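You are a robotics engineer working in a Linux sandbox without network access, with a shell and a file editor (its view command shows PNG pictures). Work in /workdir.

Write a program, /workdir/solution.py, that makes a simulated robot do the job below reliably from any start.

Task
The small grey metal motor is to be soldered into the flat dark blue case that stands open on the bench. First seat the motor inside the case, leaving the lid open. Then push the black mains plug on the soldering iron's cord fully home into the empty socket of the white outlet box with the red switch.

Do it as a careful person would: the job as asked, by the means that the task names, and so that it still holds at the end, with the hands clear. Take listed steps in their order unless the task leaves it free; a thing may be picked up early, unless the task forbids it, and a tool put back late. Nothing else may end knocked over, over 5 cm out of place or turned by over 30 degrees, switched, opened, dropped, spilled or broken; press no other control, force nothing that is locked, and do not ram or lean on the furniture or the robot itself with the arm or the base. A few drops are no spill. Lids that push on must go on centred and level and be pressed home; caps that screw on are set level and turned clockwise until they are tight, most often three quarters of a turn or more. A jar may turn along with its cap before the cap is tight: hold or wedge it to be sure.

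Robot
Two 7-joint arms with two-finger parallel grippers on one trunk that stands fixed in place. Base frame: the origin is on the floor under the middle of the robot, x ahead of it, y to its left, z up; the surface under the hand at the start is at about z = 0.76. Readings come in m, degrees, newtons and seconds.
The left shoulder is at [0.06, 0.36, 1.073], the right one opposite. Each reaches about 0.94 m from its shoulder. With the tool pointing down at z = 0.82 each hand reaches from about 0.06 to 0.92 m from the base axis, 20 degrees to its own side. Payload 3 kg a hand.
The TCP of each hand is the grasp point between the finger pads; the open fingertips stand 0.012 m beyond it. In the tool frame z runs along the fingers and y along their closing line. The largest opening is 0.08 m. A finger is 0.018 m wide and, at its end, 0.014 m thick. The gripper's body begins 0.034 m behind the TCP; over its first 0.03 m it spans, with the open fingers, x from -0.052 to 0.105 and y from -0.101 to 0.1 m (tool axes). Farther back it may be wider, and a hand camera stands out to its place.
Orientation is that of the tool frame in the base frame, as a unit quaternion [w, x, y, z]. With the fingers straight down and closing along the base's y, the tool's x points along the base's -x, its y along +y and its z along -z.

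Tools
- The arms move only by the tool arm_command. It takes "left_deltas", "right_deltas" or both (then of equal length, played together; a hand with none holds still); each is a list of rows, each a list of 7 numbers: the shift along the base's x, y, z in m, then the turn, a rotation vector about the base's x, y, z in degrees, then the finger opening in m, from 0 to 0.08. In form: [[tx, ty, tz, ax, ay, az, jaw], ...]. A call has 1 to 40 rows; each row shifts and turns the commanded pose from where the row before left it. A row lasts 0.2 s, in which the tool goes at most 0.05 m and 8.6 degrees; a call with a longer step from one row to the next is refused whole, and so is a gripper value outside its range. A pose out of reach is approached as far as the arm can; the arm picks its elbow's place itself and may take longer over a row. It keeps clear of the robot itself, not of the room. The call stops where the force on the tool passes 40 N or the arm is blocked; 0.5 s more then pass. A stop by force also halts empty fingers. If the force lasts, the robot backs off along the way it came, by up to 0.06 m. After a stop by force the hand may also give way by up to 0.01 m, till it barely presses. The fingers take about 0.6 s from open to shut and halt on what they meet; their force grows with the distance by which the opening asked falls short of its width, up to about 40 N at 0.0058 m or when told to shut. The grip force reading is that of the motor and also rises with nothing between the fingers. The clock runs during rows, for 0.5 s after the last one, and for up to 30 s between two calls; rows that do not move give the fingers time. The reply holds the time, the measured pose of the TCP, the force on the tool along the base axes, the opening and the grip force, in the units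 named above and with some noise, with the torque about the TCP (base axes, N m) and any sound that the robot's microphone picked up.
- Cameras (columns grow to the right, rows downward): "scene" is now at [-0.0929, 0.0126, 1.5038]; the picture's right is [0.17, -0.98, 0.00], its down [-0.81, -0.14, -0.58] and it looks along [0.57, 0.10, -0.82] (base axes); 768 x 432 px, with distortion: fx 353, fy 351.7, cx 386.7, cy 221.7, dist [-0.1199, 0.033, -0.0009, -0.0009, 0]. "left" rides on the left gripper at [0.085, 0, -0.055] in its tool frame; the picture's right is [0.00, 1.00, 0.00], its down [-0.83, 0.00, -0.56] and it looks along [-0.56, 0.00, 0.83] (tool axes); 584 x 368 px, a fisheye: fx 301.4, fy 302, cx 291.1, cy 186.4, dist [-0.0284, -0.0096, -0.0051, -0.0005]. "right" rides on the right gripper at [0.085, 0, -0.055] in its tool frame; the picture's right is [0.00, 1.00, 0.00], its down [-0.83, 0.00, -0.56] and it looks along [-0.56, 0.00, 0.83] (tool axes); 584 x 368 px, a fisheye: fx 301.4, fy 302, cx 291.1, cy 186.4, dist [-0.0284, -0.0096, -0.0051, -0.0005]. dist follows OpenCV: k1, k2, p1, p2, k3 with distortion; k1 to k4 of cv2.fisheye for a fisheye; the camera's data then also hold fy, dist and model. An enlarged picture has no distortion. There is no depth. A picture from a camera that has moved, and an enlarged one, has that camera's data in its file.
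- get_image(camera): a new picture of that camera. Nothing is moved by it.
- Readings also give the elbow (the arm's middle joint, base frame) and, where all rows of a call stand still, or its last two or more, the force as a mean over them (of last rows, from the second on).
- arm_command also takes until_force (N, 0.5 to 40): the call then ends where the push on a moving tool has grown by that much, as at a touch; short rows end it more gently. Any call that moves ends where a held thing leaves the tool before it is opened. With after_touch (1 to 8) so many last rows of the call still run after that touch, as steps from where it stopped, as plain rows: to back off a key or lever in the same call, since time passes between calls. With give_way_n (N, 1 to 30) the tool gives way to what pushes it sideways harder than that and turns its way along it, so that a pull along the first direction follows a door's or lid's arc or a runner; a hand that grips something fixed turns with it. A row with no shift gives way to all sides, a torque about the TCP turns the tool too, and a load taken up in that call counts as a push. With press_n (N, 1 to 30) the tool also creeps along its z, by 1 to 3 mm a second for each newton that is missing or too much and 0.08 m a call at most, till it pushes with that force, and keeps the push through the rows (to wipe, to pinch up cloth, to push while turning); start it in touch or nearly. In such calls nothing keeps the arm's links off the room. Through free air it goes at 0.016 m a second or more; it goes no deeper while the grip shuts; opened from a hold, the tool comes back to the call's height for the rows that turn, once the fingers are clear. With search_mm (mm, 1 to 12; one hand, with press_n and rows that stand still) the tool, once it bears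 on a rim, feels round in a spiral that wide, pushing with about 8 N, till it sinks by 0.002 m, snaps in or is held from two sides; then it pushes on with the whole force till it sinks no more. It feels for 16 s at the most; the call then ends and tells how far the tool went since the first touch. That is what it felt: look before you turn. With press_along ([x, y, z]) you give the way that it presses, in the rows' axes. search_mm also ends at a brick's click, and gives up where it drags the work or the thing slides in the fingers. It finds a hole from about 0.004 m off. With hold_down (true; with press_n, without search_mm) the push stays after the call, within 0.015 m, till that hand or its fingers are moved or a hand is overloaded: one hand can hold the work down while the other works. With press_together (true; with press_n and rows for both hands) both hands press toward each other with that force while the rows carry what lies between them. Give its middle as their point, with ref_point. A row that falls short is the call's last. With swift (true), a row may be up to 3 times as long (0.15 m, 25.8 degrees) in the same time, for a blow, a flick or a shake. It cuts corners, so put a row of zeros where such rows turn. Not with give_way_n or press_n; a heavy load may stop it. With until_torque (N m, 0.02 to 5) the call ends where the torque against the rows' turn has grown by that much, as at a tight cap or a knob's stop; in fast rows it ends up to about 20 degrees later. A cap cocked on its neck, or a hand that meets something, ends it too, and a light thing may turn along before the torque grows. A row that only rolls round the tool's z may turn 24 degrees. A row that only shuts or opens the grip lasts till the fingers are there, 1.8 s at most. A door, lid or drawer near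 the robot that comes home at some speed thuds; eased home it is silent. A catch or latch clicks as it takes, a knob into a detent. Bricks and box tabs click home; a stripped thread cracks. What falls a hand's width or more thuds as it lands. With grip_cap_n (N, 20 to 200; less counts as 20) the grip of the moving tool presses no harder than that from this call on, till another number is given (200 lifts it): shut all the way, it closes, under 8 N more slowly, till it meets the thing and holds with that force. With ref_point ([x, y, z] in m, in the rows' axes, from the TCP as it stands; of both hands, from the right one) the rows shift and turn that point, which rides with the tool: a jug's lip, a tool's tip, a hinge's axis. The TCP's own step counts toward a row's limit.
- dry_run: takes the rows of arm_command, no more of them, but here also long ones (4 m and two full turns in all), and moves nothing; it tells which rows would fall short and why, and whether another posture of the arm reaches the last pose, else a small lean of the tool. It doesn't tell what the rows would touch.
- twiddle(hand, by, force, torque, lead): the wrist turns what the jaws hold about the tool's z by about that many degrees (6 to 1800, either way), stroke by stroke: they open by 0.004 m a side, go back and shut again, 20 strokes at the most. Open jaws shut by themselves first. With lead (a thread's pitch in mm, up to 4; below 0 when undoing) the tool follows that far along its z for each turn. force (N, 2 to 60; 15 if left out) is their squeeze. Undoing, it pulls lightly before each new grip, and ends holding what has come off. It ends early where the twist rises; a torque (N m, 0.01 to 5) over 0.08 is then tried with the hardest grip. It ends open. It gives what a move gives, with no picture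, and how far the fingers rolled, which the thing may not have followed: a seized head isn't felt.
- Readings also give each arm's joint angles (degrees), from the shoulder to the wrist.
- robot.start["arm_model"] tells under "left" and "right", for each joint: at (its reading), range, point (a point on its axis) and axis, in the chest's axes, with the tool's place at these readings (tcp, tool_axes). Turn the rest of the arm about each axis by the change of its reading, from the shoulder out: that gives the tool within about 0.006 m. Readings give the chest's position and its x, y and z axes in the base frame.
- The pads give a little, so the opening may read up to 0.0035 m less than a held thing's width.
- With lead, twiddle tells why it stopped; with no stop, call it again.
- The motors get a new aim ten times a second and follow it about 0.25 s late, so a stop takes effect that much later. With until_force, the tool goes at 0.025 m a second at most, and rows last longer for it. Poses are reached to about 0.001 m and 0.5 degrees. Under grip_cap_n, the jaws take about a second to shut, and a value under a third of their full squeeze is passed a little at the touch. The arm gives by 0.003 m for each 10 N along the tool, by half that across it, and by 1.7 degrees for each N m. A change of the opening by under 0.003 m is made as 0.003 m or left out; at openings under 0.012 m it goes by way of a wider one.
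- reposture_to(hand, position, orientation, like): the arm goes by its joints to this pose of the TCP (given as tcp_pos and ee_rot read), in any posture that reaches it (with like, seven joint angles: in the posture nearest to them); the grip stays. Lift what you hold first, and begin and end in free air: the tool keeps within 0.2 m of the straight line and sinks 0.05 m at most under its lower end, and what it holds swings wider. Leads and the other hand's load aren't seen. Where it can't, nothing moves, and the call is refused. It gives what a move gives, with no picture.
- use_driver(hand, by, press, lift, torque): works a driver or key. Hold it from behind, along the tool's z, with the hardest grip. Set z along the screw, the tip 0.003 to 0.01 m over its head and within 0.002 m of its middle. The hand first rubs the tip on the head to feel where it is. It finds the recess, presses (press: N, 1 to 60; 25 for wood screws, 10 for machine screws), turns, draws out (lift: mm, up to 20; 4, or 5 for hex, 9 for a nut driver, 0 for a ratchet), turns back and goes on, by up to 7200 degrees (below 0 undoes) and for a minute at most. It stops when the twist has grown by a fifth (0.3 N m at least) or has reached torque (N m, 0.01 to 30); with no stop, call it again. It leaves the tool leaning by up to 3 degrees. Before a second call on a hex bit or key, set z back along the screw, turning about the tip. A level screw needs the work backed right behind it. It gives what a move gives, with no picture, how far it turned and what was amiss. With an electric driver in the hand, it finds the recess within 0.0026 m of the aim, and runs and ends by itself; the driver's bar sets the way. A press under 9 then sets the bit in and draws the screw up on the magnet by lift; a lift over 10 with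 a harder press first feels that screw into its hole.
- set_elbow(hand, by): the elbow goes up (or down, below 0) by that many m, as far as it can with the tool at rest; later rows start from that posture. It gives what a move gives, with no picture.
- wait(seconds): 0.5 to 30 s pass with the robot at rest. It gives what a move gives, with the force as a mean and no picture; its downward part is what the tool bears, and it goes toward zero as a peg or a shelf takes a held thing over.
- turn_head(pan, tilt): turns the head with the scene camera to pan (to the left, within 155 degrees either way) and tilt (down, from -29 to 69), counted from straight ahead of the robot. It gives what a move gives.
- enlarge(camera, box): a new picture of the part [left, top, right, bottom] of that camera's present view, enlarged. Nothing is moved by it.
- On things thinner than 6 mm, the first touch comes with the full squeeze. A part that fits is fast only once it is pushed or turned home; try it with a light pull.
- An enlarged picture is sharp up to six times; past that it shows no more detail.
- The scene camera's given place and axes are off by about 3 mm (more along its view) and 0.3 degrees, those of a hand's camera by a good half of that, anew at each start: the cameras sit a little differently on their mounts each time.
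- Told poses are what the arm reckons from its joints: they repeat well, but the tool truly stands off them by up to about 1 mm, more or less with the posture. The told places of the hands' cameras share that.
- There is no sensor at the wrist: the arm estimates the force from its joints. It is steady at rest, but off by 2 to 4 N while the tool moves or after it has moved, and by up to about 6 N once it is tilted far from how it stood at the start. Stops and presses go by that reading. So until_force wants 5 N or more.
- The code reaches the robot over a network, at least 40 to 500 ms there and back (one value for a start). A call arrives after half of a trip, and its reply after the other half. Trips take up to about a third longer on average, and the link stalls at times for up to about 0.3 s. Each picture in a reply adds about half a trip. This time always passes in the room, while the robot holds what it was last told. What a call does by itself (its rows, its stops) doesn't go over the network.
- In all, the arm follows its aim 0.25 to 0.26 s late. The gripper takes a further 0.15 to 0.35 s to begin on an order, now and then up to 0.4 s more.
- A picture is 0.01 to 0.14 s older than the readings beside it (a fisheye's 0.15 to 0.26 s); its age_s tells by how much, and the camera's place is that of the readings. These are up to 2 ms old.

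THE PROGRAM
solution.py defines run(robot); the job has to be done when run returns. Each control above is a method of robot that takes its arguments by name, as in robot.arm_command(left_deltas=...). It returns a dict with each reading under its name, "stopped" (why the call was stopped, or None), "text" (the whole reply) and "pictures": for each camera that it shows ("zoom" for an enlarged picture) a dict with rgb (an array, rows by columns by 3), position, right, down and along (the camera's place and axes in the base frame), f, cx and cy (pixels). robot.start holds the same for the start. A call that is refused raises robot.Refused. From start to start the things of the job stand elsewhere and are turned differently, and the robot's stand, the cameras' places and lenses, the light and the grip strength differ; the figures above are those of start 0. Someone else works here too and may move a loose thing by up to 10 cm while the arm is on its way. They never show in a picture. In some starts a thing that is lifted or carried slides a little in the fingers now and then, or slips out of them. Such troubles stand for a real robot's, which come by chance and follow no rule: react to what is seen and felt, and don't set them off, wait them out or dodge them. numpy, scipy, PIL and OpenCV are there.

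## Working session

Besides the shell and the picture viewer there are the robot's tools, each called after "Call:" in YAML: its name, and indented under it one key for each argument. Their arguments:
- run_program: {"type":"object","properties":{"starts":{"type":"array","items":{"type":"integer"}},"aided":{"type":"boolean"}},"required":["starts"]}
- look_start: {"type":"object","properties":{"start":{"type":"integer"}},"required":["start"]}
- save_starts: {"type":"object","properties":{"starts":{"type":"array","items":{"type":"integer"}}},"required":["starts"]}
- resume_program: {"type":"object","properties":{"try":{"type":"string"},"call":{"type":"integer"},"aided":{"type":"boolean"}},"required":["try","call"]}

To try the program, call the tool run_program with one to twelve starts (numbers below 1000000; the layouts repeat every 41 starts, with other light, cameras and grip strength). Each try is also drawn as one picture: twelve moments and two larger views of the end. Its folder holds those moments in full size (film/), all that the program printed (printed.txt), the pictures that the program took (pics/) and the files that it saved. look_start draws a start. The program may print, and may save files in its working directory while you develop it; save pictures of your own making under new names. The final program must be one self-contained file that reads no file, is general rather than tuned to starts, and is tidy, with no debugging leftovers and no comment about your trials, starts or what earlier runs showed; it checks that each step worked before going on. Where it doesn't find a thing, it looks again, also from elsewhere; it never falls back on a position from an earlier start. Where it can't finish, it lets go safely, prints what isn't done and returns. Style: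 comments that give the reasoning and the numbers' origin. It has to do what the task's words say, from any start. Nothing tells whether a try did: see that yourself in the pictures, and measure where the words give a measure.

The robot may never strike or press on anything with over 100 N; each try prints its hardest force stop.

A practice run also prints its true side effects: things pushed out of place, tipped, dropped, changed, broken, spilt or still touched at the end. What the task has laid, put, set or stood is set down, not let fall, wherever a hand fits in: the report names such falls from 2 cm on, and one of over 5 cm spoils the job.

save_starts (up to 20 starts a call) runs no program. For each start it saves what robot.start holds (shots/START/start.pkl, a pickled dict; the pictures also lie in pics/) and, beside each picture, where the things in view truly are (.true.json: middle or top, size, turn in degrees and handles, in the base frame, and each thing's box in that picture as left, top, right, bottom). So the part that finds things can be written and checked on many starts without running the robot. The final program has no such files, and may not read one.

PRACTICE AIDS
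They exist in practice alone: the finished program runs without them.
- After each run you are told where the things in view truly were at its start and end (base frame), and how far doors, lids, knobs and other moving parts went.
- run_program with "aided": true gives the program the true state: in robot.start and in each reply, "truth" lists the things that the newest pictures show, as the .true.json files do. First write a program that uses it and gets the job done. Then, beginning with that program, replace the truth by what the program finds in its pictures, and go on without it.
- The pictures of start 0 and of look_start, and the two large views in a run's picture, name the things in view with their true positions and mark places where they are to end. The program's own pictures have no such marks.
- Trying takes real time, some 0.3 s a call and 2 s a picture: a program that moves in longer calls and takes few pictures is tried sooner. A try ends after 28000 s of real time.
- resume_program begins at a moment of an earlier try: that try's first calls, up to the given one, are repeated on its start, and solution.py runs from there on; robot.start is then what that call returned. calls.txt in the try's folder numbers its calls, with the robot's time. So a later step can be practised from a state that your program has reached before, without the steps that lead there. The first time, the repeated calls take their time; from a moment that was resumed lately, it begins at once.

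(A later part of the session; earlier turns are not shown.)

```bash
cd /workdir && cat src/f_steps.py
```

```text
# ----------------------------------------------------------------- the job

class Job:
    """The steps of the job, and the rounds of looking and doing that lead through them."""

    def __init__(self, robot):
        self.rig = Rig(robot)
        self.seen = Scene(self.rig)
        self.failed_grasps = []
        self.middle = 0.0       # the y about which the work lies
        self.carried = None     # the thing that a hand holds in the air
        self.case_home = None   # where the case stood before a hand or the cord could move it
        self.layings_left = 3   # after these, a motor on its end is seated as it stands
        self.rakings_left = 4   # after these, one that fell into the case is left where it lies
        self.motor_laid = self.plug_pushed = False

    # ---- getting about

    def transit(self, hand, goal):
        """A route over everything on the bench. The hand turns with the fingers
        straight down, where it reaches equally far at every heading."""
        model, start = self.rig.models[hand], self.rig.pose(hand)
        if apart(goal, start) < 0.08 and start[2] > HOVER - 0.01:
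            return list(np.linspace(start, goal, 5))
        over = [model.drawn_in(upright(raised(end, HOVER + 0.03))) for end in (start, goal)]
        return [start, raised(start, HOVER), *over, goal]

    def go(self, hand, goal):
        """Take the empty hand to a pose in free air; by its joints if a straight
        way is out of the wrist's range."""
        if apart(self.rig.pose(hand), goal) < 0.01:
            return
        self.rig.jaw[hand] = 0.08
        route = self.transit(hand, goal)
        if self.rig.can_follow(hand, route[1:]):
            self.rig.move(hand, route[1:] + [goal], speed=0.24)
        else:
            self.rig.move(hand, [self.rig.models[hand].drawn_in(raised(route[0], HOVER + 0.1))])
            self.rig.swing(hand, goal)

    def inner_first(self, hands):
        """The hand that is further across moves first, as it may block the other."""
        return sorted(hands, key=lambda hand: SIDE[hand] * (self.rig.pose(hand)[1] - self.middle))

    def rest(self, *hands):
        """Beside the shoulders: out of the other arm's way and of the head's view. The elbow
        drifts from move to move, till routes end at the joints' stops, so here it is put back."""
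        for hand in self.inner_first(hands):
            pose = np.array([0.36, 0.56 * SIDE[hand], 1.08, 115 * SIDE[hand], -20, 0])
            self.go(hand, pose)
            if np.abs(self.rig.joints(hand) - self.rig.models[hand].posture(pose)).max() > 12:
                with contextlib.suppress(Setback):      # if refused, the next plan starts from here
                    self.rig.swing(hand, pose)

    def survey(self):
        """Look at the bench from the head and from both sides; from 0.3 m up, the
        hands' cameras take in all of it. What isn't found is looked for again
        from further forward and from further back."""
        if self.seen.socket is None:
            self.rest(*SIDE)
            self.seen.find_socket()
        x, self.middle = self.seen.socket[:2]
        for back, aside in ((0.28, 0.21), (0.17, 0.17), (0.44, 0.24)):
            for hand in self.inner_first(SIDE):
                pose = np.array([x - back, self.middle + aside * SIDE[hand], 1.05, 90 * SIDE[hand], 0, 0])
                self.go(hand, self.rig.models[hand].drawn_in(pose))
            missing = self.seen.survey(plug_wanted=self.motor_laid)
            if not missing:
                return
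        self.seen.doubted = []
        raise Setback(f"the {missing} isn't to be seen")

    def withdraw(self, hand):
        """Let go, opening only by 6 mm a side, and leave the bench."""
        rig = self.rig
        rig.unload(hand)
        if rig.jaw[hand] == 0:
            rig.grip(hand, rig.gap(hand) + 0.013)
            if self.carried:
                self.seen.released(self.carried, rig.pose(hand))
            self.carried = None
        pose, model = rig.pose(hand), rig.models[hand]
        if pose[2] < CARRY - 0.005:
            _, free, out = way_out(pose, hand_boxes(rig.jaw[hand]), self.seen.obstacles(), self.seen.case)
            if model.overreach(shifted(pose, out)) > 0:
                free, out = UP * 0.03, UP * 0.09
            free, out = shifted(pose, free), shifted(pose, out)
            rig.move(hand, [free, out, model.drawn_in(raised(out, HOVER))], speed=0.08)

    def free_spots(self, hand, pitch, boxes, obstacles):
        """Other places on the bench as hand poses, with their cost. The hand needs
        room there, and the thing room to be taken again from any side. Near ones with
        little turn are best, towards where it first lay: a cord that is drawn out drags the
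        case along. A bent one topples the plug, so a toppled plug is turned in line with it.
        One that is wound round the case would shut the lid if it were wound further."""
        seen, pose, steps = self.seen, self.rig.pose(hand), np.arange(-0.21, 0.22, 0.03)
        root = seen.along_cord() if self.carried == "plug" and seen.plug_toppled() else None
        wound = self.carried == "plug" and seen.cord_bearing(pose) < -135
        for dx, dy, turned in itertools.product(steps, steps, range(-90, 91, 30)):
            spot = np.r_[pose[:2] + [dx, dy], BENCH + 0.01, pose[3] + turned, pitch, 0]
            on_bench = 0.35 < spot[0] < seen.socket[0] - 0.1 and abs(spot[1]) < 0.35
            if on_bench and spacing(spot, pose) > 0.04 and self.rig.models[hand].overreach(spot) < -0.02:
                room = min(CLEAR, *(hand_room(raised(spot, BENCH + z), boxes, obstacles) for z in (0.03, 0.06, 0.1)))
                around = min(0.125, np.linalg.norm(obstacles[:, :2] - spot[:2], axis=1).min())
                way = 7 * spacing(spot, pose) + 3 * spacing(spot, seen.first_seen[self.carried])
                way -= wound * wrap(bearing(spot[:2] - seen.case[:2]) - bearing(pose[:2] - seen.case[:2])) / 70
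                bend = turned / 2
                if root is not None:
                    bend = wrap(bearing(thing_axes(seen.plug)[:, 0]) + turned - bearing(spot[:2] - root))
                yield way + abs(bend) / 30 - 200 * room - 20 * around, spot

    def set_down(self, hand, pitch):
        """Lower what the hand holds onto a free spot; failing that, straight down."""
        rig, pose, model = self.rig, self.rig.pose(hand), self.rig.models[hand]
        boxes = np.r_[hand_boxes(0.05), LOADS[self.carried]]
        obstacles = self.seen.obstacles("clutter", *(("plug", "cord") if self.carried == "motor" else ("motor",)))
        spots = list(self.free_spots(hand, pitch, boxes, obstacles))
        for least in (CLOSE, OUT_OF_REACH):
            plans = []
            for cost, spot in spots:
                over = [model.drawn_in(raised(end, CARRY)) for end in (pose, upright((pose + spot) / 2), spot)]
                legs = [Leg([pose, shifted(pose, UP * 0.02), over[0]], boxes, OUT_OF_REACH),
                        Leg([*over, raised(spot, BENCH + 0.06)], boxes, least),
                        Leg([raised(spot, BENCH + 0.06), raised(spot, BENCH + 0.02)], boxes, OUT_OF_REACH)]
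                plans.append(Plan(cost, hand, 0.0, legs, None))
            if plan := self.choose(plans, obstacles):
                rig.move(hand, [pose for leg in plan.legs[:2] for pose in leg.route[1:]], speed=0.1)
                break
        # A stop takes 0.25 s, and a leaning hand gives little: so the last centimetre goes
        # slowly, and ends with the pads 1 mm over the bench.
        for height, speed in ((0.008, 0.02), (-0.002, 0.008)):
            pose = rig.pose(hand)
            if rig.move(hand, [np.r_[pose[:2], BENCH + pad_lift(pose[4]) + height, pose[3:]]], speed, touch=6):
                break
        self.withdraw(hand)

    def let_go(self):
        """Leave nothing in the hands, and the hands in free air."""
        for hand in SIDE:
            if self.rig.jaw[hand] == 0:
                self.rig.nudge(hand, np.zeros(6))       # fingers that lost hold shut meanwhile
                if self.carried and self.rig.gap(hand) > 0.012:
                    self.rig.unload(hand)
                    self.set_down(hand, self.rig.pose(hand)[4])
        for hand in SIDE:
            self.withdraw(hand)

    # ---- choosing a grasp

    def choose(self, plans, obstacles):
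        """The cheapest plan that the model and the robot can both follow. Plans are
        rehearsed in batches, until none of the rest promises to be much cheaper."""
        plans, passed = sorted(plans, key=lambda plan: plan.cost)[:1500], []
        while plans or passed:
            if passed and (not plans or passed[0].cost <= plans[0].cost + 0.15):
                plan = passed.pop(0)
                if self.rig.can_follow(plan.hand, [pose for leg in plan.legs for pose in leg.route[1:]]):
                    return plan
                continue
            batch = [plan for plan in plans if (plan.hand, len(plan.legs)) == (plans[0].hand, len(plans[0].legs))][:20]
            plans = [plan for plan in plans if not any(plan is taken for taken in batch)]
            passed = sorted(passed + self.rehearse(batch, obstacles), key=lambda plan: plan.cost)
        return None

    def choose_amid_clutter(self, plans, obstacles):
        """The clutter's shape is known only roughly, so it is given up if no plan clears it."""
        return self.choose(plans, np.r_[obstacles, self.seen.clutter]) or self.choose(plans, obstacles)

    def rehearse(self, batch, obstacles):
        """Those of one hand's plans that pass on the model, at their full cost."""
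        hand = batch[0].hand
        joints = self.rig.joints(hand)
        for i in range(len(batch[0].legs)):
            legs = [plan.legs[i] for plan in batch]
            joints, rooms = try_routes(self.rig.models[hand], joints, [leg.route for leg in legs],
                                       [leg.boxes for leg in legs], obstacles)
            fits = rooms > legs[0].least
            batch = [plan._replace(cost=plan.cost + 0.3 * tightness(room - legs[0].least))
                     for plan, room, fit in zip(batch, rooms, fits) if fit]
            joints = joints[fits]
            if not batch:
                break
        return batch

    def pick_plans(self, hand, grasp, cost, openings, obstacles):
        """Plans up to the lift for one grasp: over to it, and down and up. A narrow
        opening, a long way and a grasp like one that failed all add to the cost."""
        for opening in openings:
            boxes = hand_boxes(opening)
            if self.rig.models[hand].overreach(grasp) > 0 or hand_room(grasp, boxes, obstacles) < CLOSE:
                continue
            room, free, out = way_out(grasp, boxes, obstacles, self.seen.case)
            if room < CLOSE:
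                continue
            extra = tightness(room) + 15 * (openings[0] - opening)
            extra += 0.5 * sum(np.abs(wrap(failed - grasp)[3:5]).max() < 8 for failed in self.failed_grasps) ** 2
            for wound in windings(grasp, hand):
                near, back = shifted(wound, free), shifted(wound, out)
                there = self.transit(hand, raised(back, HOVER))
                legs = [Leg(there, hand_boxes(0.08), CLEAR),
                        Leg([there[-1], back, near, wound, near, back], boxes, CLOSE)]
                yield Plan(cost + extra + 0.3 * min(apart(there[0], there[-1]), 0.4), hand, opening, legs, wound)

    def reach_for(self, thing, make_plan):
        """Go over the thing, plan anew from a close look, and put the open fingers round
        it; it may be moved until the last moment. Returns the plan with the rest of the way."""
        rig, looked_with = self.rig, None
        self.seen.doubted.append(getattr(self.seen, thing))     # until it is in the hand
        self.rest(*SIDE)
        for _ in range(5):
            plan = make_plan()
            if plan is None:
                raise Setback(f"found no way to take the {thing}")
            hand, (hover, back, near) = plan.hand, plan.legs[1].route[:3]
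            if hand == looked_with and apart(rig.pose(hand), hover) < 0.05:
                break
            self.rest(other(hand))
            rig.jaw[hand] = 0.08
            rig.move(hand, plan.legs[0].route[1:] + [hover], speed=0.24)
            self.seen.look_closely(hand, thing)
            looked_with = hand
        else:
            raise Setback(f"no way to take the {thing} holds up to a close look")
        rig.jaw[hand] = plan.opening
        rig.move(hand, [hover, hover, back, back], speed=0.12)
        rig.move(hand, [near, near], speed=0.08)
        self.failed_grasps.append(plan.grasp)       # until it is known to hold
        self.seen.confirm(hand, thing)
        if rig.move(hand, [plan.grasp], speed=0.025, touch=10) and (rig.pose(hand) - plan.grasp)[2] > 0.004:
            raise Setback(f"the fingers met something above the {thing}")
        return plan

    def fetch(self, thing, make_plan):
        """Take the thing and lift it. Returns the plan with the rest of the way."""
        plan = self.reach_for(thing, make_plan)
        if not GAPS[thing][0] < self.rig.grip(plan.hand, 0.0, GRIPS[thing]) < GAPS[thing][1]:
            raise Setback(f"the fingers didn't close on the {thing} as they should")
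        self.failed_grasps.pop()
        self.carried, self.seen.doubted = thing, []
        self.rig.move(plan.hand, plan.legs[1].route[-2:], speed=0.08)
        return plan

    # ---- the motor

    def motor_places(self, obstacles):
        """Hand poses that lay the motor down near the middle of the case, as
        (cost, pose, the two shifts out). The hand is far wider than the case, so
        its long side must run along the lid, and it leans away from it."""
        places, boxes = [], hand_boxes(0.036)
        for heading, pitch, x in itertools.product(ALONG_LID, PITCHES, (0.002, 0.008, 0.013)):
            spot = np.array([x, 0, CASE_FLOOR + pad_lift(pitch)]) + MOTOR_AHEAD * level(heading)
            pose = np.r_[on_case(self.seen.case, spot), self.seen.case[2] + heading, pitch, 0]
            if hand_room(pose, boxes, obstacles) > 0.004:
                room, free, out = way_out(pose, boxes, obstacles, self.seen.case)
                if room > 0.004:
                    places.append((1.5 * tightness(room) + 15 * x + 0.1 * (heading % 180 != 0), pose, free, out))
        return places

    def motor_carries(self, plan, places):
        """The plan, carried on to each of the places: low over the bench, low at
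        first, or over the lid all the way."""
        model, boxes, (there, down) = self.rig.models[plan.hand], hand_boxes(0.036), plan.legs
        for cost, place, free, out in places:
            # A motor that is let go askew drops at one end: 4 mm at 15 degrees.
            askew = abs(place[4] - plan.grasp[4])
            if askew > 16 or model.overreach(place) > 0:
                continue
< truncated lines 268-567 >
...03):
            level_with = self.pose_for(held, (dx, 0, 0))
            rig.settle(hand, shifted(level_with, UP * 0.004))
            rest_load = rig.load(hand)
            rig.move(hand, [shifted(level_with, UP * -0.010)], speed=0.01, touch=12)
            self.note("enter", hand, dx, level_with[2] - rig.pose(hand)[2])
            if level_with[2] - rig.pose(hand)[2] > 0.003:
                return rest_load
            rig.move(hand, [shifted(rig.pose(hand), UP * 0.005)], speed=0.04)
        return None

    def push(self, hand, held, rest_load):
        """Press down with up to 33 N: the task names 25, and the robot stops at 40.
        The stretched arm gives about 1 mm a newton downward but is over ten
        times stiffer along its length; pressing swings it outward and pitches
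        the hand, which would wedge the pins. So the hand turns with whatever
        twists the pins, and at the full force it also rocks a little."""
        rig = self.rig
        outward = unit((rig.pose(hand)[:3] - rig.models[hand].points[1]) * [1, 1, 0])
        rocking, pose = [-1.0, -1.0, 2.0, 1.5, -1.5], self.pose_for(held, (0, 0, 0))
        for _ in range(25):
            before, pose, (force, torque) = pose, rig.pose(hand), rig.load(hand) - rest_load
            self.note("push", hand, force, torque)
            # It may snap 1 mm short of home, so the push goes on while it still sinks.
            if not rocking or (rig.snapped and before[2] - pose[2] < 0.0003):
                break
            pins = pose[:3] + tool_axes(pose) @ held.tips + UP * PIN_LENGTH / 2
            spin = np.clip(1.7 * (torque - np.cross(pins - tool_point(pose), force)), -1, 1) * [0.5, 1, 0]
            step = np.clip((33 - force[2]) / 3500, 0.0015, 0.005)
            if force[2] > 31:
                spin[1], step = -rocking.pop(0), 0.0
            shift = np.cross(np.radians(spin), pose[:3] - pins) - UP * step
            shift += outward * (np.clip(force @ outward, -15, 15) / 25000 - 0.1 * step)
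            rig.nudge(hand, np.r_[shift, 0, -spin[1], spin[0]])
        rig.unload(hand)

    def press_home(self, hand, held, rest_load):
        """Push until the plug snaps in. One that jams is let go of: it then
        stands up in the holes by itself, and is taken anew."""
        rig, depth = self.rig, 0.0
        for _ in range(3):
            self.push(hand, held, rest_load)
            self.note("pushed", hand, rig.snapped)
            if rig.snapped:
                return True
            rig.grip(hand, PLUG[1] + 0.006)
            before, depth = depth, self.seen.plug_depth(hand)
            held = self.best_hold(hand)
            rig.settle(hand, self.pose_for(held, (0, 0, -depth)))
            rig.grip(hand, 0.0)
            if depth < before + 0.001:
                break
        return depth > PIN_LENGTH - 0.0015

    def best_hold(self, hand):
        """The hold nearest to the plug's middle that reaches the socket."""
        for behind in (0.003, 0.008, 0.013):
            tips = np.array([behind, 0, -0.004]) + TIPS
            least = self.least_pitch(hand, held_as(tips, 0))
            if least is not None and least < 40:
                break
        return held_as(tips, max((least or 52) + 4, min(self.rig.pose(hand)[4], 45)))

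    def plug_in(self):
        """Take the plug to the outlet, set it in the holes and press it home."""
        rig = self.rig
        self.plug_pushed = False
        if self.case_home is None:
            self.case_home = self.seen.case
        if self.case_in_the_way() and (plan := self.homing_plan(list(self.plugging_hands()))):
            return self.shift_case(plan)
        plan = self.fetch("plug", self.plug_plan)
        if plan.aside is not None:
            return self.set_down(plan.hand, plan.aside)
        hand, waiting = plan.hand, plan.legs[3].route[1]
        rig.move(hand, plan.legs[2].route[1:] + plan.legs[2].route[-1:], speed=0.15)
        self.seen.confirm(hand)
        self.failed_grasps.append(plan.grasp)       # should there be another try
        # The other hand looks on from as far ahead as it reaches, so as to see past the fingers.
        side = SIDE[other(hand)]
        onlooker = np.r_[waiting[0] + 0.12, waiting[1] + 0.26 * side, 0.99, 55 * side, 0, -30 * side]
        self.go(other(hand), rig.models[other(hand)].drawn_in(onlooker))
        for _ in range(3):
            rig.move(hand, [raised(waiting, rig.pose(hand)[2]), waiting, waiting], speed=0.06)
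            held, way = self.straighten_plug(hand)
            rig.move(hand, [way.before, self.pose_for(held, (0, 0, 0.004))], speed=0.04)
            rig.snapped, waiting = False, way.waiting
            rest_load = self.enter_socket(hand, held)
            if rest_load is not None:
                self.carried = None
                self.seen.released("plug", self.seen.socket)
                self.plug_pushed = self.press_home(hand, held, rest_load)
                if self.plug_pushed:
                    return self.withdraw(hand)
                # The cord may lie under the plug: out, and in again.
                self.carried = "plug"
                rig.move(hand, [shifted(rig.pose(hand), UP * 0.025)], speed=0.02)
        raise Setback("the plug didn't go home")

    # ---- the case and its lid

    def case_in_the_way(self):
        """Whether the lid bars every way of the plug to the socket. A plug that lies
        right beside the case is moved first, or it would be hemmed in."""
        seen = self.seen
        if self.socket_free(seen.case, self.plugging_hands()) or spacing(seen.plug, seen.case) < 0.13:
            return False
        self.rest(*SIDE)
        return (plan := self.plug_plan()) is None or plan.aside is not None

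    def case_offset(self, case):
        """How far a case there is from its home, as a share of the 5 cm or
        30 degrees from which the task counts a thing out of place."""
        home = case if self.case_home is None else self.case_home
        return max(spacing(case, home) / 0.05, abs(wrap(case[2] - home[2])) / 30)

    def case_places(self, near):
        """Free places for the case within 4 cm and 22 degrees of that one."""
        case, around = self.seen.case, self.seen.round_case()
        shifts = [(0, 0), *itertools.product((0.015, 0.03, 0.04), range(0, 360, 30))]
        for (far, way), turned in itertools.product(shifts, (0, -12, 12, -22, 22)):
            place = np.r_[near[:2] + far * level(way)[:2], case[2] + wrap(near[2] + turned - case[2]), case[3]]
            if off_case(place, around).min() > CLEAR:
                yield place

    def homing_plan(self, hands):
        """To slide the case as near to its home as lets those hands by, if any are named."""
        places = sorted(self.case_places(self.case_home), key=self.case_offset)
        return self.case_plan(at for at in places if not hands or self.socket_free(at, hands, 0.008))

    def clearing_plan(self):
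        """To slide the case away from a motor that lies within the hand's span of it, if the plug is no nearer."""
        case, motor, plug = self.seen.case, self.seen.motor, self.seen.plug
        if off_case(case, motor) > (0.11 if plug is None else min(0.11, spacing(plug, motor))):
            return None
        return self.case_plan(sorted(self.case_places(case), key=lambda place: -off_case(place, motor)))

    def case_plan(self, places):
        """To take the case by a side wall, with the hand's long side along
        the lid, and slide it to one of the first three of the places."""
        case, obstacles, plans = self.seen.case, self.seen.obstacles("motor", "plug", "clutter"), []
        around, places = self.seen.round_case(), list(itertools.islice(places, 3))
        for hand, side, heading, pitch in itertools.product(SIDE, (1, -1), (0, 180), PITCHES):
            spot = np.array([0.015, side * (CASE[1] - CASE_WALL) / 2, CASE_FLOOR + pad_lift(pitch)])
            grasp = np.r_[on_case(case, spot), case[2] + heading, pitch, 0]
            picks = self.pick_plans(hand, grasp, 0.004 * abs(pitch), (0.022,), obstacles)
            for pick, place in itertools.product(picks, places):
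                there, down = pick.legs
                slid = np.r_[on_case(place, spot), pick.grasp[3] + place[2] - case[2], pitch, 0]
                if hand_room(slid, down.boxes, around) > CLOSE:
                    legs = [there, down._replace(route=down.route[:4]),
                            Leg([pick.grasp, slid], down.boxes, OUT_OF_REACH)]
                    plans.append(pick._replace(cost=pick.cost + self.case_offset(place), legs=legs))
        return self.choose(plans, obstacles)

    def shift_case(self, plan):
        """Slide the case, slowly enough for the motor to stay put in it; it stops at anything in its way."""
        rig, seen, hand = self.rig, self.seen, plan.hand
        _, back, near, grasp = plan.legs[1].route
        rig.jaw[hand] = plan.opening
        rig.move(hand, plan.legs[0].route[1:], speed=0.2)
        rig.move(hand, [back, near, near], speed=0.08)
        seen.confirm(hand)
        if rig.move(hand, [grasp], speed=0.025, touch=8) and (rig.pose(hand) - grasp)[2] > 0.004:
            raise Setback("the fingers met something above the case's wall")
        if rig.grip(hand, 0.0) > CASE_WALL + 0.003:
            raise Setback("the fingers closed on more than the case's wall")
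        if self.case_home is None:
            self.case_home = seen.case
        rig.move(hand, [plan.legs[2].route[-1]], speed=0.02, touch=12)
        pose, places = rig.pose(hand), np.array([np.r_[seen.case[:2], BENCH], seen.motor[:3]])
        middle, motor = pose[:3] + (places - grasp[:3]) @ turn("z", pose[3] - grasp[3]).T
        if seen.in_case(seen.motor):
            seen.released("motor", motor)
        seen.case = np.r_[middle[:2], seen.case[2] + pose[3] - grasp[3], seen.case[3]]
        self.withdraw(hand)

    def put_case_back(self):
        """The case is light enough for the cord to drag it along."""
        self.rest(*SIDE)
        plan = self.homing_plan([])
        if plan is None:
            raise Setback("found no way to put the case back")
        self.shift_case(plan)

    def lid_route(self, heading, most_lean, y):
        """The poses in which the face of the shut fingers takes the lid's free edge round,
        at y along that edge, from before it to past it. The lower the lid, the more they
        point at its hinge, as far as the reach allows; upright ones lift it by friction.
        A lid that rests on the motor gapes by 14 mm, which lets their tips in by 7 mm only."""
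        case, route = self.seen.case, []
        way = -np.cos(np.radians(heading - case[2]))        # 1 with the hand's camera over the hinge
        first = case[3] - np.interp(case[3], (10, 60), (0, 6))      # 8 mm short of a lid that is up
        angles = [first, *np.linspace(first, LID_OPEN + 2, 7), LID_OPEN - 10]
        for angle, off in zip(angles, (0.018, 0.001, -0.002, -0.002, -0.002, -0.002, -0.001, 0, 0.04)):
            pose = np.r_[0, 0, 0, heading, max(way * np.clip(80 - angle, 0, most_lean), -30), 0]
            face, _, along = tool_axes(pose).T
            pose[:3] = on_lid(np.r_[case[:3], angle], np.array([CASE[0] / 2 + off, y, -CASE_WALL / 2]))
            route.append(shifted(pose, along * np.interp(angle, (10, 40), (-0.002, 0.003)) - way * face * 0.009))
        return route

    def open_lid(self):
        """The lid turns at the lightest touch, even the cord's. Shut fingers come in
        under its free edge and take it back along its arc; they may brush the rim."""
        rig, case, plans = self.rig, self.seen.case, []
        self.rest(*SIDE)
        for hand, aside, lean, y in itertools.product(SIDE, (180, 0), (50, 35, 20, 10), (0, 0.042, -0.042)):
            for pose in windings(np.r_[0, 0, 0, case[2] + aside, 0, 0], hand):
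                route = self.lid_route(pose[3], lean, y)
                there = self.transit(hand, raised(route[0], HOVER))
                legs = [Leg(there, hand_boxes(0), CLEAR), Leg([there[-1], *route], hand_boxes(0), -CLOSE)]
                cost = 0.3 * (aside == 0) - lean / 25 + 5 * abs(y) + apart(there[0], there[-1])
                plans.append(Plan(cost, hand, 0.0, legs, None))
        plan = self.choose(plans, self.seen.obstacles("plug", "clutter", lid=False))
        plan = plan or self.choose(plans, self.seen.obstacles("plug", lid=False))
        if plan is None:
            raise Setback("found no way to the lid")
        hand, (_, before, *arc, after) = plan.hand, plan.legs[1].route
        rig.jaw[hand] = 0.0
        rig.move(hand, plan.legs[0].route[1:] + [before, before], speed=0.15)
        rig.move(hand, arc, speed=0.02, touch=8)
        rig.move(hand, [shifted(rig.pose(hand), 0.01 * level(case[2])), after], speed=0.05)

    # ---- the whole

    def undone(self):
        """The steps that the last survey shows are left, with what is amiss."""
        seen = self.seen
        steps = [(seen.case[3] > LID_OPEN - 3, self.open_lid, "the lid isn't fully open"),
                 (self.motor_laid and seen.motor_in_case(), self.seat_motor, "the motor isn't seated in the case"),
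                 (self.plug_pushed and seen.plug_in_socket(), self.plug_in, "the plug isn't home in the socket"),
                 (self.case_offset(seen.case) < 0.88, self.put_case_back, "the case is out of its place")]
        return {step: what for done, step, what in steps if not done}

    def work(self):
        """Each round looks at the bench and takes the first step that is left. A plug
        that falls badly takes a few rounds to stand up again, hence its many tries.
        A lid that won't stay open doesn't hold up the rest; it gets another try once the cord has moved."""
        tries = {self.open_lid: 2, self.seat_motor: 12, self.plug_in: 16, self.put_case_back: 3}
        left, blind_rounds = {self.survey: "the motor isn't seated and the plug isn't in"}, 0
        while blind_rounds < 4:
            try:
                blind_rounds += 1
                self.let_go()
                self.survey()
                left, blind_rounds = self.undone(), 0
                steps = [step for step in left if tries[step] or step != self.open_lid]
                if not steps or not tries[steps[0]]:
                    break
                tries[self.open_lid] += steps[0] == self.plug_in and not tries[self.open_lid]
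                tries[steps[0]] -= 1
                steps[0]()
            except (Setback, ValueError) as setback:        # the latter: nothing to choose from
                print(f"Setback: {setback}")
        else:
            with contextlib.suppress(Setback):
                self.let_go()
        if self.rakings_left < 0:
            left[self.rake_motor] = "the motor fell into the case and wasn't set down"
        print("Not done, as last seen: " + "; ".join(left.values()) if left else "Done.")

    def note(self, *a):
        pass
```

```bash
cd /workdir && sed -n 262,570p src/f_steps.py
```

```text
        model, boxes, (there, down) = self.rig.models[plan.hand], hand_boxes(0.036), plan.legs
        for cost, place, free, out in places:
            # A motor that is let go askew drops at one end: 4 mm at 15 degrees.
            askew = abs(place[4] - plan.grasp[4])
            if askew > 16 or model.overreach(place) > 0:
                continue
            for wound in windings(shifted(place, UP * 0.012 * np.sin(np.radians(askew))), plan.hand):
                near, back = shifted(wound, free), shifted(wound, out)
                for extra, first, last in ((0, SKIM, SKIM), (0.15, SKIM, CARRY), (0.35, CARRY, CARRY)):
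                    start, end = down.route[-2 if first == SKIM else -1], near if last == SKIM else back
                    lifted, above = raised(start, first), raised(end, last)
                    halfway = np.r_[(lifted + above)[:2] / 2, first, wound[3], above[4] / 2, 0]
                    way = [start, lifted, model.drawn_in(upright(lifted)), model.drawn_in(halfway), above]
                    legs = [there, down._replace(route=[*down.route[:-1], start]),
                            Leg(way, np.r_[boxes, LOADS["motor"]], CLEAR),
                            Leg([above, end, near, wound, near, back], boxes, CLOSE)]
                    extra += 0.02 * askew + 0.001 * abs(wound[3] - start[3])
                    yield plan._replace(cost=plan.cost + cost + extra, legs=legs)

    def motor_plan(self):
        """Across the motor's body if there is room, else by its ends. The cord comes to
        no harm if brushed, and the clutter's shape is known only roughly, so they may
        be given up. If no grasp suits the case, the motor is first moved to a freer place."""
        motor = self.seen.motor
        if self.seen.in_case(motor):
            return self.centring_plan(CASE_FLOOR)
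        for soft in (("clutter", "plug", "cord"), ("clutter", "plug"), ("plug",)):
            obstacles, picks = self.seen.obstacles(*soft), []
            for hand, aside, pitch in itertools.product(SIDE, (0, 180, 90, 270), PITCHES):
                by_ends = aside % 180 != 0
                spot = motor[:3] + UP * (pad_lift(pitch) - MOTOR_RADIUS)
                spot += level(motor[3]) * MOTOR_SHAFT / 2 if by_ends else level(motor[3] + aside) * MOTOR_AHEAD
                cost = 0.3 + 0.9 * by_ends + 0.004 * abs(pitch) - 0.5 * SIDE[hand] * motor[1]
                picks += self.pick_plans(hand, np.r_[spot, motor[3] + aside, pitch, 0], cost,
                                         (0.046,) if by_ends else (0.04, 0.03), obstacles)
            places = self.motor_places(obstacles)
            plan = self.choose([plan for pick in picks for plan in self.motor_carries(pick, places)], obstacles)
            if plan:
                return plan
        picks += self.skew_picks(range(0, 360, 15), 0.0, obstacles)
        return self.choose_amid_clutter([pick._replace(aside=pick.grasp[4]) for pick in picks], obstacles)

    def skew_picks(self, headings, height, obstacles):
        """Picks at these headings from the case's, the fingers reaching down to that height. They go round the
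        motor however it is turned; their 18 mm let them be 6 mm off its middle. The narrowest hold is the best."""
        motor, yaw = self.seen.motor, self.seen.case[2]
        outline = np.concatenate(convex_parts("motor", motor[None]), 1)[0] - motor[:3]
        for hand, heading, pitch, off in itertools.product(SIDE, headings, PITCHES, (0, 0.006, -0.006)):
            ahead, across, _ = turn("z", yaw + heading).T
            width, edge = np.ptp(outline @ across), (outline @ across).min()
            spot = motor[:3] + across * (edge + width / 2) + ahead * off
            grasp = np.r_[spot[:2], BENCH + height + pad_lift(pitch), yaw + heading, pitch, 0]
            cost = 50 * (width + abs(off)) + 0.004 * abs(pitch)
            yield from self.pick_plans(hand, grasp, cost, (width + 0.012, width + 0.006), obstacles)

    def laying_plan(self):
        """To lay down a motor that has landed on its end. Its body falls on its side from a tilt
        of 39 degrees on, so the hand pitches by 55 or more between taking it and letting it go."""
        motor, swings = self.seen.motor, ((45, -25), (30, -25), (0, 55), (-10, 55), (-20, 55))
        for soft in (("clutter", "plug", "cord"), ("clutter", "plug"), ("plug",)):
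            obstacles, plans = self.seen.obstacles(*soft), []
            for hand, heading, (pitch, release) in itertools.product(SIDE, range(0, 360, 30), swings):
                grasp = np.r_[motor[:3] + UP * (pad_lift(45) - MOTOR_BODY / 2), heading, pitch, 0]
                picks = self.pick_plans(hand, grasp, -0.01 * abs(release - pitch), (0.04, 0.03), obstacles)
                plans += [pick._replace(aside=release) for pick in picks]
            if plan := self.choose(plans, obstacles):
                return plan
        return None

    def centring_plan(self, height):
        """To bring a motor that has fallen into the case to its middle, the
        fingers reaching down to that height. The hand has to lie along the lid."""
        motor, case, plans = self.seen.motor, self.seen.case, []
        inside = wall_skin(case, CASE_WALL + 0.002)     # the case is placed to about 2 mm
        obstacles = np.r_[self.seen.obstacles("plug"), inside]
        to_middle = (on_case(case, np.array([0.004, 0, 0])) - motor[:3]) * [1, 1, 0]
        for pick in self.skew_picks(ALONG_LID, height, obstacles):
            there, down = pick.legs
            back, near, place = (shifted(pose, to_middle) for pose in down.route[1:4])
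            legs = [there, down._replace(route=[*down.route[:-1], down.route[2]]),
                    down._replace(route=[down.route[2], near]),
                    down._replace(route=[near, near, near, place, near, back])]
            plans.append(pick._replace(legs=legs))
        return self.choose_amid_clutter(plans, obstacles)

    def rake_motor(self):
        """Next to a wall of the case there is no room for a finger. But the motor
        stands 8 mm proud of the rim, so open fingers push it away from there."""
        self.rakings_left -= 1
        if self.rakings_left < 0:
            self.motor_laid = True
            raise Setback("the motor fell into the case and can't be taken again, so it stays as it fell")
        plan = self.reach_for("motor", lambda: self.centring_plan(CASE[2]))
        self.rig.move(plan.hand, [plan.legs[3].route[3]], speed=0.02, touch=8)
        self.failed_grasps.pop()
        self.seen.released("motor", self.rig.pose(plan.hand))
        self.withdraw(plan.hand)

    def seat_motor(self):
        """Carry the motor to the case and lower it until it touches the floor.
        One that fell into the case is taken and set down as well."""
        rig, self.motor_laid = self.rig, False
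        self.rest(*SIDE)
        fell_in = self.seen.in_case(self.seen.motor)
        if fell_in and self.motor_plan() is None:
            return self.rake_motor()
        # If it couldn't be taken for the case or the plug beside it, that is moved aside.
        hindered = not fell_in and self.seen.doubts(self.seen.motor)
        if hindered and self.motor_plan() is None and (plan := self.clearing_plan()):
            return self.shift_case(plan)
        if hindered and self.seen.plug_by_motor():
            plan = self.fetch("plug", lambda: self.plug_plan(plugging=False))
        elif self.seen.motor_on_end() and self.layings_left:
            self.layings_left -= 1
            plan = self.fetch("motor", lambda: self.laying_plan() or self.motor_plan())
        else:
            plan = self.fetch("motor", self.motor_plan)
        if plan.aside is not None:
            return self.set_down(plan.hand, plan.aside)
        hand, (_, end, near, place, _, back) = plan.hand, plan.legs[3].route
        for route, speed in ((plan.legs[2].route[1:], 0.15), ([end, near], 0.08)):
            rig.move(hand, route + route[-1:], speed)
            self.seen.confirm(hand)
        # Aimed 2 mm into the floor, so that the motor is surely down. Resting
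        # on the case's rim, it would stop 12 mm short.
        rig.move(hand, [shifted(place, UP * -0.002)], speed=0.02, touch=6)
        if rig.gap(hand) < 0.015 or (rig.pose(hand) - place)[2] > 0.01:
            raise Setback("the motor didn't come down on the case's floor")
        rig.grip(hand, rig.gap(hand) + 0.012)
        self.carried, self.motor_laid = None, True
        self.seen.released("motor", place)
        rig.move(hand, [near, back, raised(back, HOVER)], speed=0.08)

    # ---- the way of the plug

    def pose_for(self, held, tips, tilt=0.0):
        """The hand pose that brings the pins' tips to a place at the outlet, the
        plug being tilted by so much (pins forward)."""
        pose = np.r_[0, 0, 0, self.seen.socket[3], held.pitch + tilt, 0]
        pose[:3] = self.seen.at_outlet(tips) - tool_axes(pose) @ held.tips
        return pose

    def least_pitch(self, hand, held, slack=0.0):
        """The least pitch at which the hand, swung about the pads, would reach
        the plug in the socket. Past 56 degrees the reach grows no more."""
        seated = self.pose_for(held, (0, 0, -PIN_LENGTH))
        pitches = [pitch for pitch in range(10, 57)
                   if self.rig.models[hand].overreach(np.r_[seated[:4], pitch, 0]) < slack]
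        return min(pitches, default=None)

    def plugging_hands(self):
        """Each hand that reaches the socket, with the plug's middle from its pads (a hold
        on the rear half adds to the reach), its least pitch, and the arm's posture there."""
        for hand in SIDE:
            body = np.array([0.008, 0, -0.003])
            if (self.least_pitch(hand, held_as(body + TIPS, 0)) or 90) > 36:
                body = np.array([0.013, 0, -0.004])
            least = self.least_pitch(hand, held_as(body + TIPS, 0))
            if least is not None:
                there = self.pose_for(held_as(body + TIPS, least), (-0.06, 0, 0.03))
                yield hand, body, least, self.rig.models[hand].posture(there)

    def socket_free(self, case, hands, room=0.0):
        """Whether a case there lets one of those hands by with a plug that was picked up steeply."""
        return any(self.outlet_way(hand, posture, held_as(body + TIPS, 10), least + 4, case, room)
                   for hand, body, least, posture in hands)

    def swing_arc(self, held, wanted, y):
        """The poses that swing the plug between the pads by pushing its pins
        against the plate's front edge: an arc about the tips, which stay 9 mm
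        under the plate's top. It goes 25 degrees at most before the next look."""
        pitch = np.clip(held.pitch + 35, wanted - 14, wanted - 4)
        first = pitch - held.pitch
        last = max(first - 25, pitch - wanted) - 3      # pads and arm give by 3 degrees
        edge = np.array([-PLATE_HALF - PIN_RADIUS, y, -0.009])
        arc = [self.pose_for(swung(held, pitch - tilt), edge + [0.0005, 0, 0], tilt)
               for tilt in np.linspace(first, last, 4)]
        return [self.pose_for(held, edge - [0.005, 0, 0], first), *arc]

    def outlet_way(self, hand, joints, held, wanted, case, least_room=0.0):
        """The poses at the outlet: waiting where the hand's camera looks down on
        the holes, swinging the plug to the wanted pitch, and coming in low over
        the plate, whose edge then holds the cord back. They are shifted aside or
        up if the case's lid is in the way; None if that doesn't give the least room."""
        ready, ways = swung(held, wanted), []
        for y, x, z, before in ((0, -0.068, 0.045, (-0.05, 0, 0.004)), (0.028, -0.068, 0.045, (-0.045, 0.025, 0.004)),
                                (-0.028, -0.068, 0.045, (-0.045, -0.025, 0.004)), (0, -0.06, 0.08, (-0.01, 0, 0.025))):
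            waiting = np.r_[self.seen.at_outlet([x, y, z]), self.seen.socket[3], wanted, 0]
            arc, last = [waiting] * 5, waiting
            if held.pitch < wanted:
                arc, last = self.swing_arc(held, wanted, y), self.swing_arc(swung(held, wanted - 8), wanted, y)[0]
            inward = [self.pose_for(ready, tips) for tips in (before, (0, 0, 0.004), (0, 0, -0.011))]
            ways.append(OutletWay(waiting, arc, inward[0], [waiting, arc[0], last, waiting, *inward]))
        rooms = try_routes(self.rig.models[hand], joints, [way.route for way in ways],
                           [hand_boxes(PLUG[1])] * len(ways), lid_skin(case))[1]
        return ways[np.argmax(np.minimum(rooms, 0.012))] if rooms.max() > least_room else None

    def plug_carries(self, plan, ending):
        """The plan, carried on to the socket. The plug goes round the case the
        way its cord came, so that the cord isn't drawn across the lid."""
        model, case, boxes = self.rig.models[plan.hand], self.seen.case, hand_boxes(PLUG[1])
        start, waiting = plan.legs[1].route[-1], ending.waiting
        ends = np.array([start[:2], waiting[:2]]) - case[:2]
        angles = np.linspace(self.seen.cord_bearing(start), bearing(ends[1]), 6)[1:5]
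        radii = np.maximum(np.linspace(*np.linalg.norm(ends, axis=1), 6)[1:5], 0.2 if angles[0] > 170 else 0.12)
        round_case = case[:2] + level(angles[:, None])[:, :2] * radii[:, None]
        for extra in (0, 0.06):
            lifted = raised(start, CARRY + extra)
            way = [start, lifted, model.drawn_in(upright(lifted))]
            for spot, turned, leant in zip(round_case, (0.3, 0.7, 1, 1), (0, 0, 0.4, 0.8)):
                heading = start[3] + turned * (waiting[3] - start[3])
                way.append(model.drawn_in(np.r_[spot, lifted[2], heading, leant * waiting[4], 0]))
            way.append(raised(waiting, lifted[2]))
            legs = [Leg(way, np.r_[boxes, LOADS["plug"]], CLEAR), Leg([way[-1], *ending.route], boxes, 0.001)]
            yield plan._replace(cost=plan.cost + 3 * extra + 0.001 * abs(start[3]), legs=plan.legs + legs)

    def plug_plan(self, plugging=True):
        """Straight to the socket, or, at a far higher cost, to a better place on the
        bench. The clutter's shape is known only roughly, so it may be given up."""
        for soft in (("motor", "clutter"), ("motor",)):
            obstacles = self.seen.obstacles(*soft)
            direct = self.plugging_plans(obstacles) if plugging else []
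            if plan := self.choose([*direct, *self.righting_plans(obstacles)], obstacles):
                return plan
        return None

    def plugging_plans(self, obstacles):
        """The fingers close along the line of the pins. The hand comes from the cord's
        side: the cord then leaves the socket towards the robot and stays from under the plug."""
        plug, axes = self.seen.plug, thing_axes(self.seen.plug)
        if self.seen.plug_toppled():
            return
        for hand, body, least, posture in self.plugging_hands():
            for pitch in (*range(-30, least - 4, 5), least + 2, least + 4, *range(least + 10, 62, 7)):
                swing = max(0, least - pitch)
                cost = 0.01 * least + (0.15 + (swing / 50) ** 2 if swing else 0.01 * abs(pitch - least - 4))
                grasp = pose_of(plug[:3] - axes @ body, axes @ pitched(pitch))
                # Past a swing of 55 degrees, the plate's edge would push along the pins.
                if swing > 55 or not -40 < grasp[4] < 60 or grasp[2] < BENCH + pad_lift(grasp[4]):
                    continue
                picks = list(self.pick_plans(hand, grasp, cost, (0.05, 0.043), obstacles))
                wanted = least + 4 if swing else pitch
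                ending = picks and self.outlet_way(hand, posture, held_as(body + TIPS, pitch), wanted, self.seen.case)
                if ending:
                    for pick in picks:
                        yield from self.plug_carries(pick, ending)

    def righting_plans(self, obstacles):
        """Plans that only move a fallen or hemmed-in plug to a free place, and turn
        its pins downward by pitching the hand. One that lies on its side is taken
        by its front and back, above the cord. A palm that comes down on a cord that
        stands up would roll the plug over."""
        plug, axes = self.seen.plug, thing_axes(self.seen.plug)
        on_side = abs(axes[2, 1]) > 0.6
        cord = plug[:3] + (box_skin(np.array([0.03, 0.008, 0.008])) + [-0.045, 0, 0]) @ axes.T
        for hand, aside, pitch in itertools.product(SIDE, (-90, 90), (*PITCHES, 58)):
            spot = plug[:3] + UP * (pad_lift(pitch) + 0.003 if on_side else 0.004)
            grasp = np.r_[spot, bearing(axes[:, 0 if on_side else 1]) + aside, pitch, 0]
            in_hand = tool_axes(grasp).T @ axes
            tilt, release = min((np.linalg.norm(pitched(at) @ in_hand[:, 2] - UP), at) for at in range(-30, 61, 5))
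            cost = 3 + 4 * tilt + 0.01 * abs(pitch) + (hand_room(grasp, hand_boxes(0.056)[:6], cord) < 0)
            for plan in self.pick_plans(hand, grasp, cost, (0.056, 0.046), obstacles):
                yield plan._replace(aside=release)

    # ---- plugging in

    def look_at_holes(self, hand):
        """Place the holes; from a little to either side, if the cord hides them."""
        start = self.rig.pose(hand)
        for aside in (0.02, -0.02, 0):
            if self.seen.place_socket(hand):
                break
            self.rig.move(hand, [shifted(start, [0, aside, 0.005])] * 2, speed=0.05)

    def straighten_plug(self, hand):
        """Swing the plug until the socket is in reach; returns how it is held and
        the way on. In the lightest grip it turns at about 7 N on the pins."""
        rig = self.rig
        self.look_at_holes(hand)
        for _ in range(7):
            held = self.seen.held_plug(hand)
            least = self.least_pitch(hand, held, 0.0012)
            if least is None:
                break
            wanted = held.pitch if held.pitch >= least else least + 5
            way = self.outlet_way(hand, rig.joints(hand), held, wanted, self.seen.case, BRUSHING)
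            if way is None:
                break
            if held.pitch >= least:
                return held, way
            rig.grip(hand, 0.0, 20)
            rig.move(hand, [raised(way.arc[0], rig.pose(hand)[2])], speed=0.05)
            rig.settle(hand, way.arc[0])
            rig.move(hand, way.arc[1:], speed=0.008, touch=22)
            rig.move(hand, [shifted(rig.pose(hand), -0.008 * level(way.waiting[3]))], speed=0.04)
            rig.grip(hand, 0.0)
            rig.move(hand, [way.waiting, way.waiting], speed=0.05)
        raise Setback("the plug can't be brought to an angle that reaches the socket")

    def enter_socket(self, hand, held):
        """Lower the pins into the holes. What is least sure is the plug's tilt in
        the fingers, so further tries go forward and back, by the play of a pin in
        its hole. Returns the load that the arm reads in free air, or None if the
        pins sank less than the 3 mm that the arm may give on the plate."""
        rig = self.rig
        for dx in (0, 0.0015, -0.0015, 0.003, -0.003):
            level_with = self.pose_for(held, (dx, 0, 0))
            rig.settle(hand, shifted(level_with, UP * 0.004))
            rest_load = rig.load(hand)
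```

```bash
cd /workdir && ls runs | tail -30; cat runs/074_start226/calls.txt | cut -c1-170 | head -70; ls shots | tr '\n' ' '
```

```text
071_start163
071_start164
071_start165
071_start166
071_start167
072_start168
072_start169
072_start170
072_start171
072_start172
072_start174
072_start175
072_start176
072_start177
072_start214
073_start178
073_start180
073_start181
073_start182
073_start183
073_start184
074_start187
074_start189
074_start200
074_start226
074_start403
075_start189
075_start226
076_start189
077_start189
1 0.1 s dry_run
2 4.1 s arm_command
3 4.4 s dry_run
4 8.3 s arm_command
5 9.6 s turn_head
6 9.9 s get_image
7 10.3 s enlarge
8 10.8 s dry_run
9 14.5 s arm_command
10 14.7 s dry_run
11 18.8 s arm_command
12 19.1 s get_image
13 19.4 s get_image
14 19.8 s enlarge
15 20.2 s enlarge
16 20.6 s get_image
17 21.0 s enlarge
18 24.9 s enlarge
19 25.2 s enlarge
20 25.6 s enlarge
21 28.4 s enlarge
22 28.8 s enlarge
23 29.2 s enlarge
24 30.6 s dry_run
25 34.3 s arm_command
26 34.6 s dry_run
27 38.5 s arm_command
28 41.0 s dry_run
29 46.3 s arm_command
30 46.6 s get_image
31 46.9 s enlarge
32 49.1 s dry_run
33 51.0 s arm_command
34 52.7 s arm_command
35 53.0 s get_image
36 55.3 s arm_command
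37 57.2 s arm_command
38 59.2 s arm_command
39 61.9 s arm_command
40 63.2 s arm_command
41 64.4 s arm_command
42 64.6 s dry_run
43 69.2 s arm_command
44 69.4 s dry_run
45 73.3 s arm_command
46 73.5 s get_image
47 73.9 s get_image
48 74.3 s get_image
49 74.7 s enlarge
50 77.7 s enlarge
51 78.0 s enlarge
52 78.4 s enlarge
53 80.8 s enlarge
54 81.2 s enlarge
55 81.6 s enlarge
56 83.1 s enlarge
57 83.5 s enlarge
58 83.8 s enlarge
59 85.1 s dry_run
60 88.8 s arm_command
61 90.3 s reposture_to
62 90.6 s dry_run
63 94.5 s arm_command
64 96.2 s dry_run
65 102.1 s arm_command
66 102.3 s get_image
67 102.7 s enlarge
68 104.6 s dry_run
69 110.5 s arm_command
70 110.8 s dry_run
0 1 10 11 12 13 14 144 15 16 17 18 185 19 2 20 21 22 23 24 25 26 27 28 29 3 4 5 6 7 8 9 
```

Call:
save_starts:
  starts: [226,189]

```text
shots/226: start.pkl, pics/000_scene.true.json, pics/000_right.true.json, pics/000_left.true.json
shots/189: start.pkl, pics/000_scene.true.json, pics/000_right.true.json, pics/000_left.true.json
```

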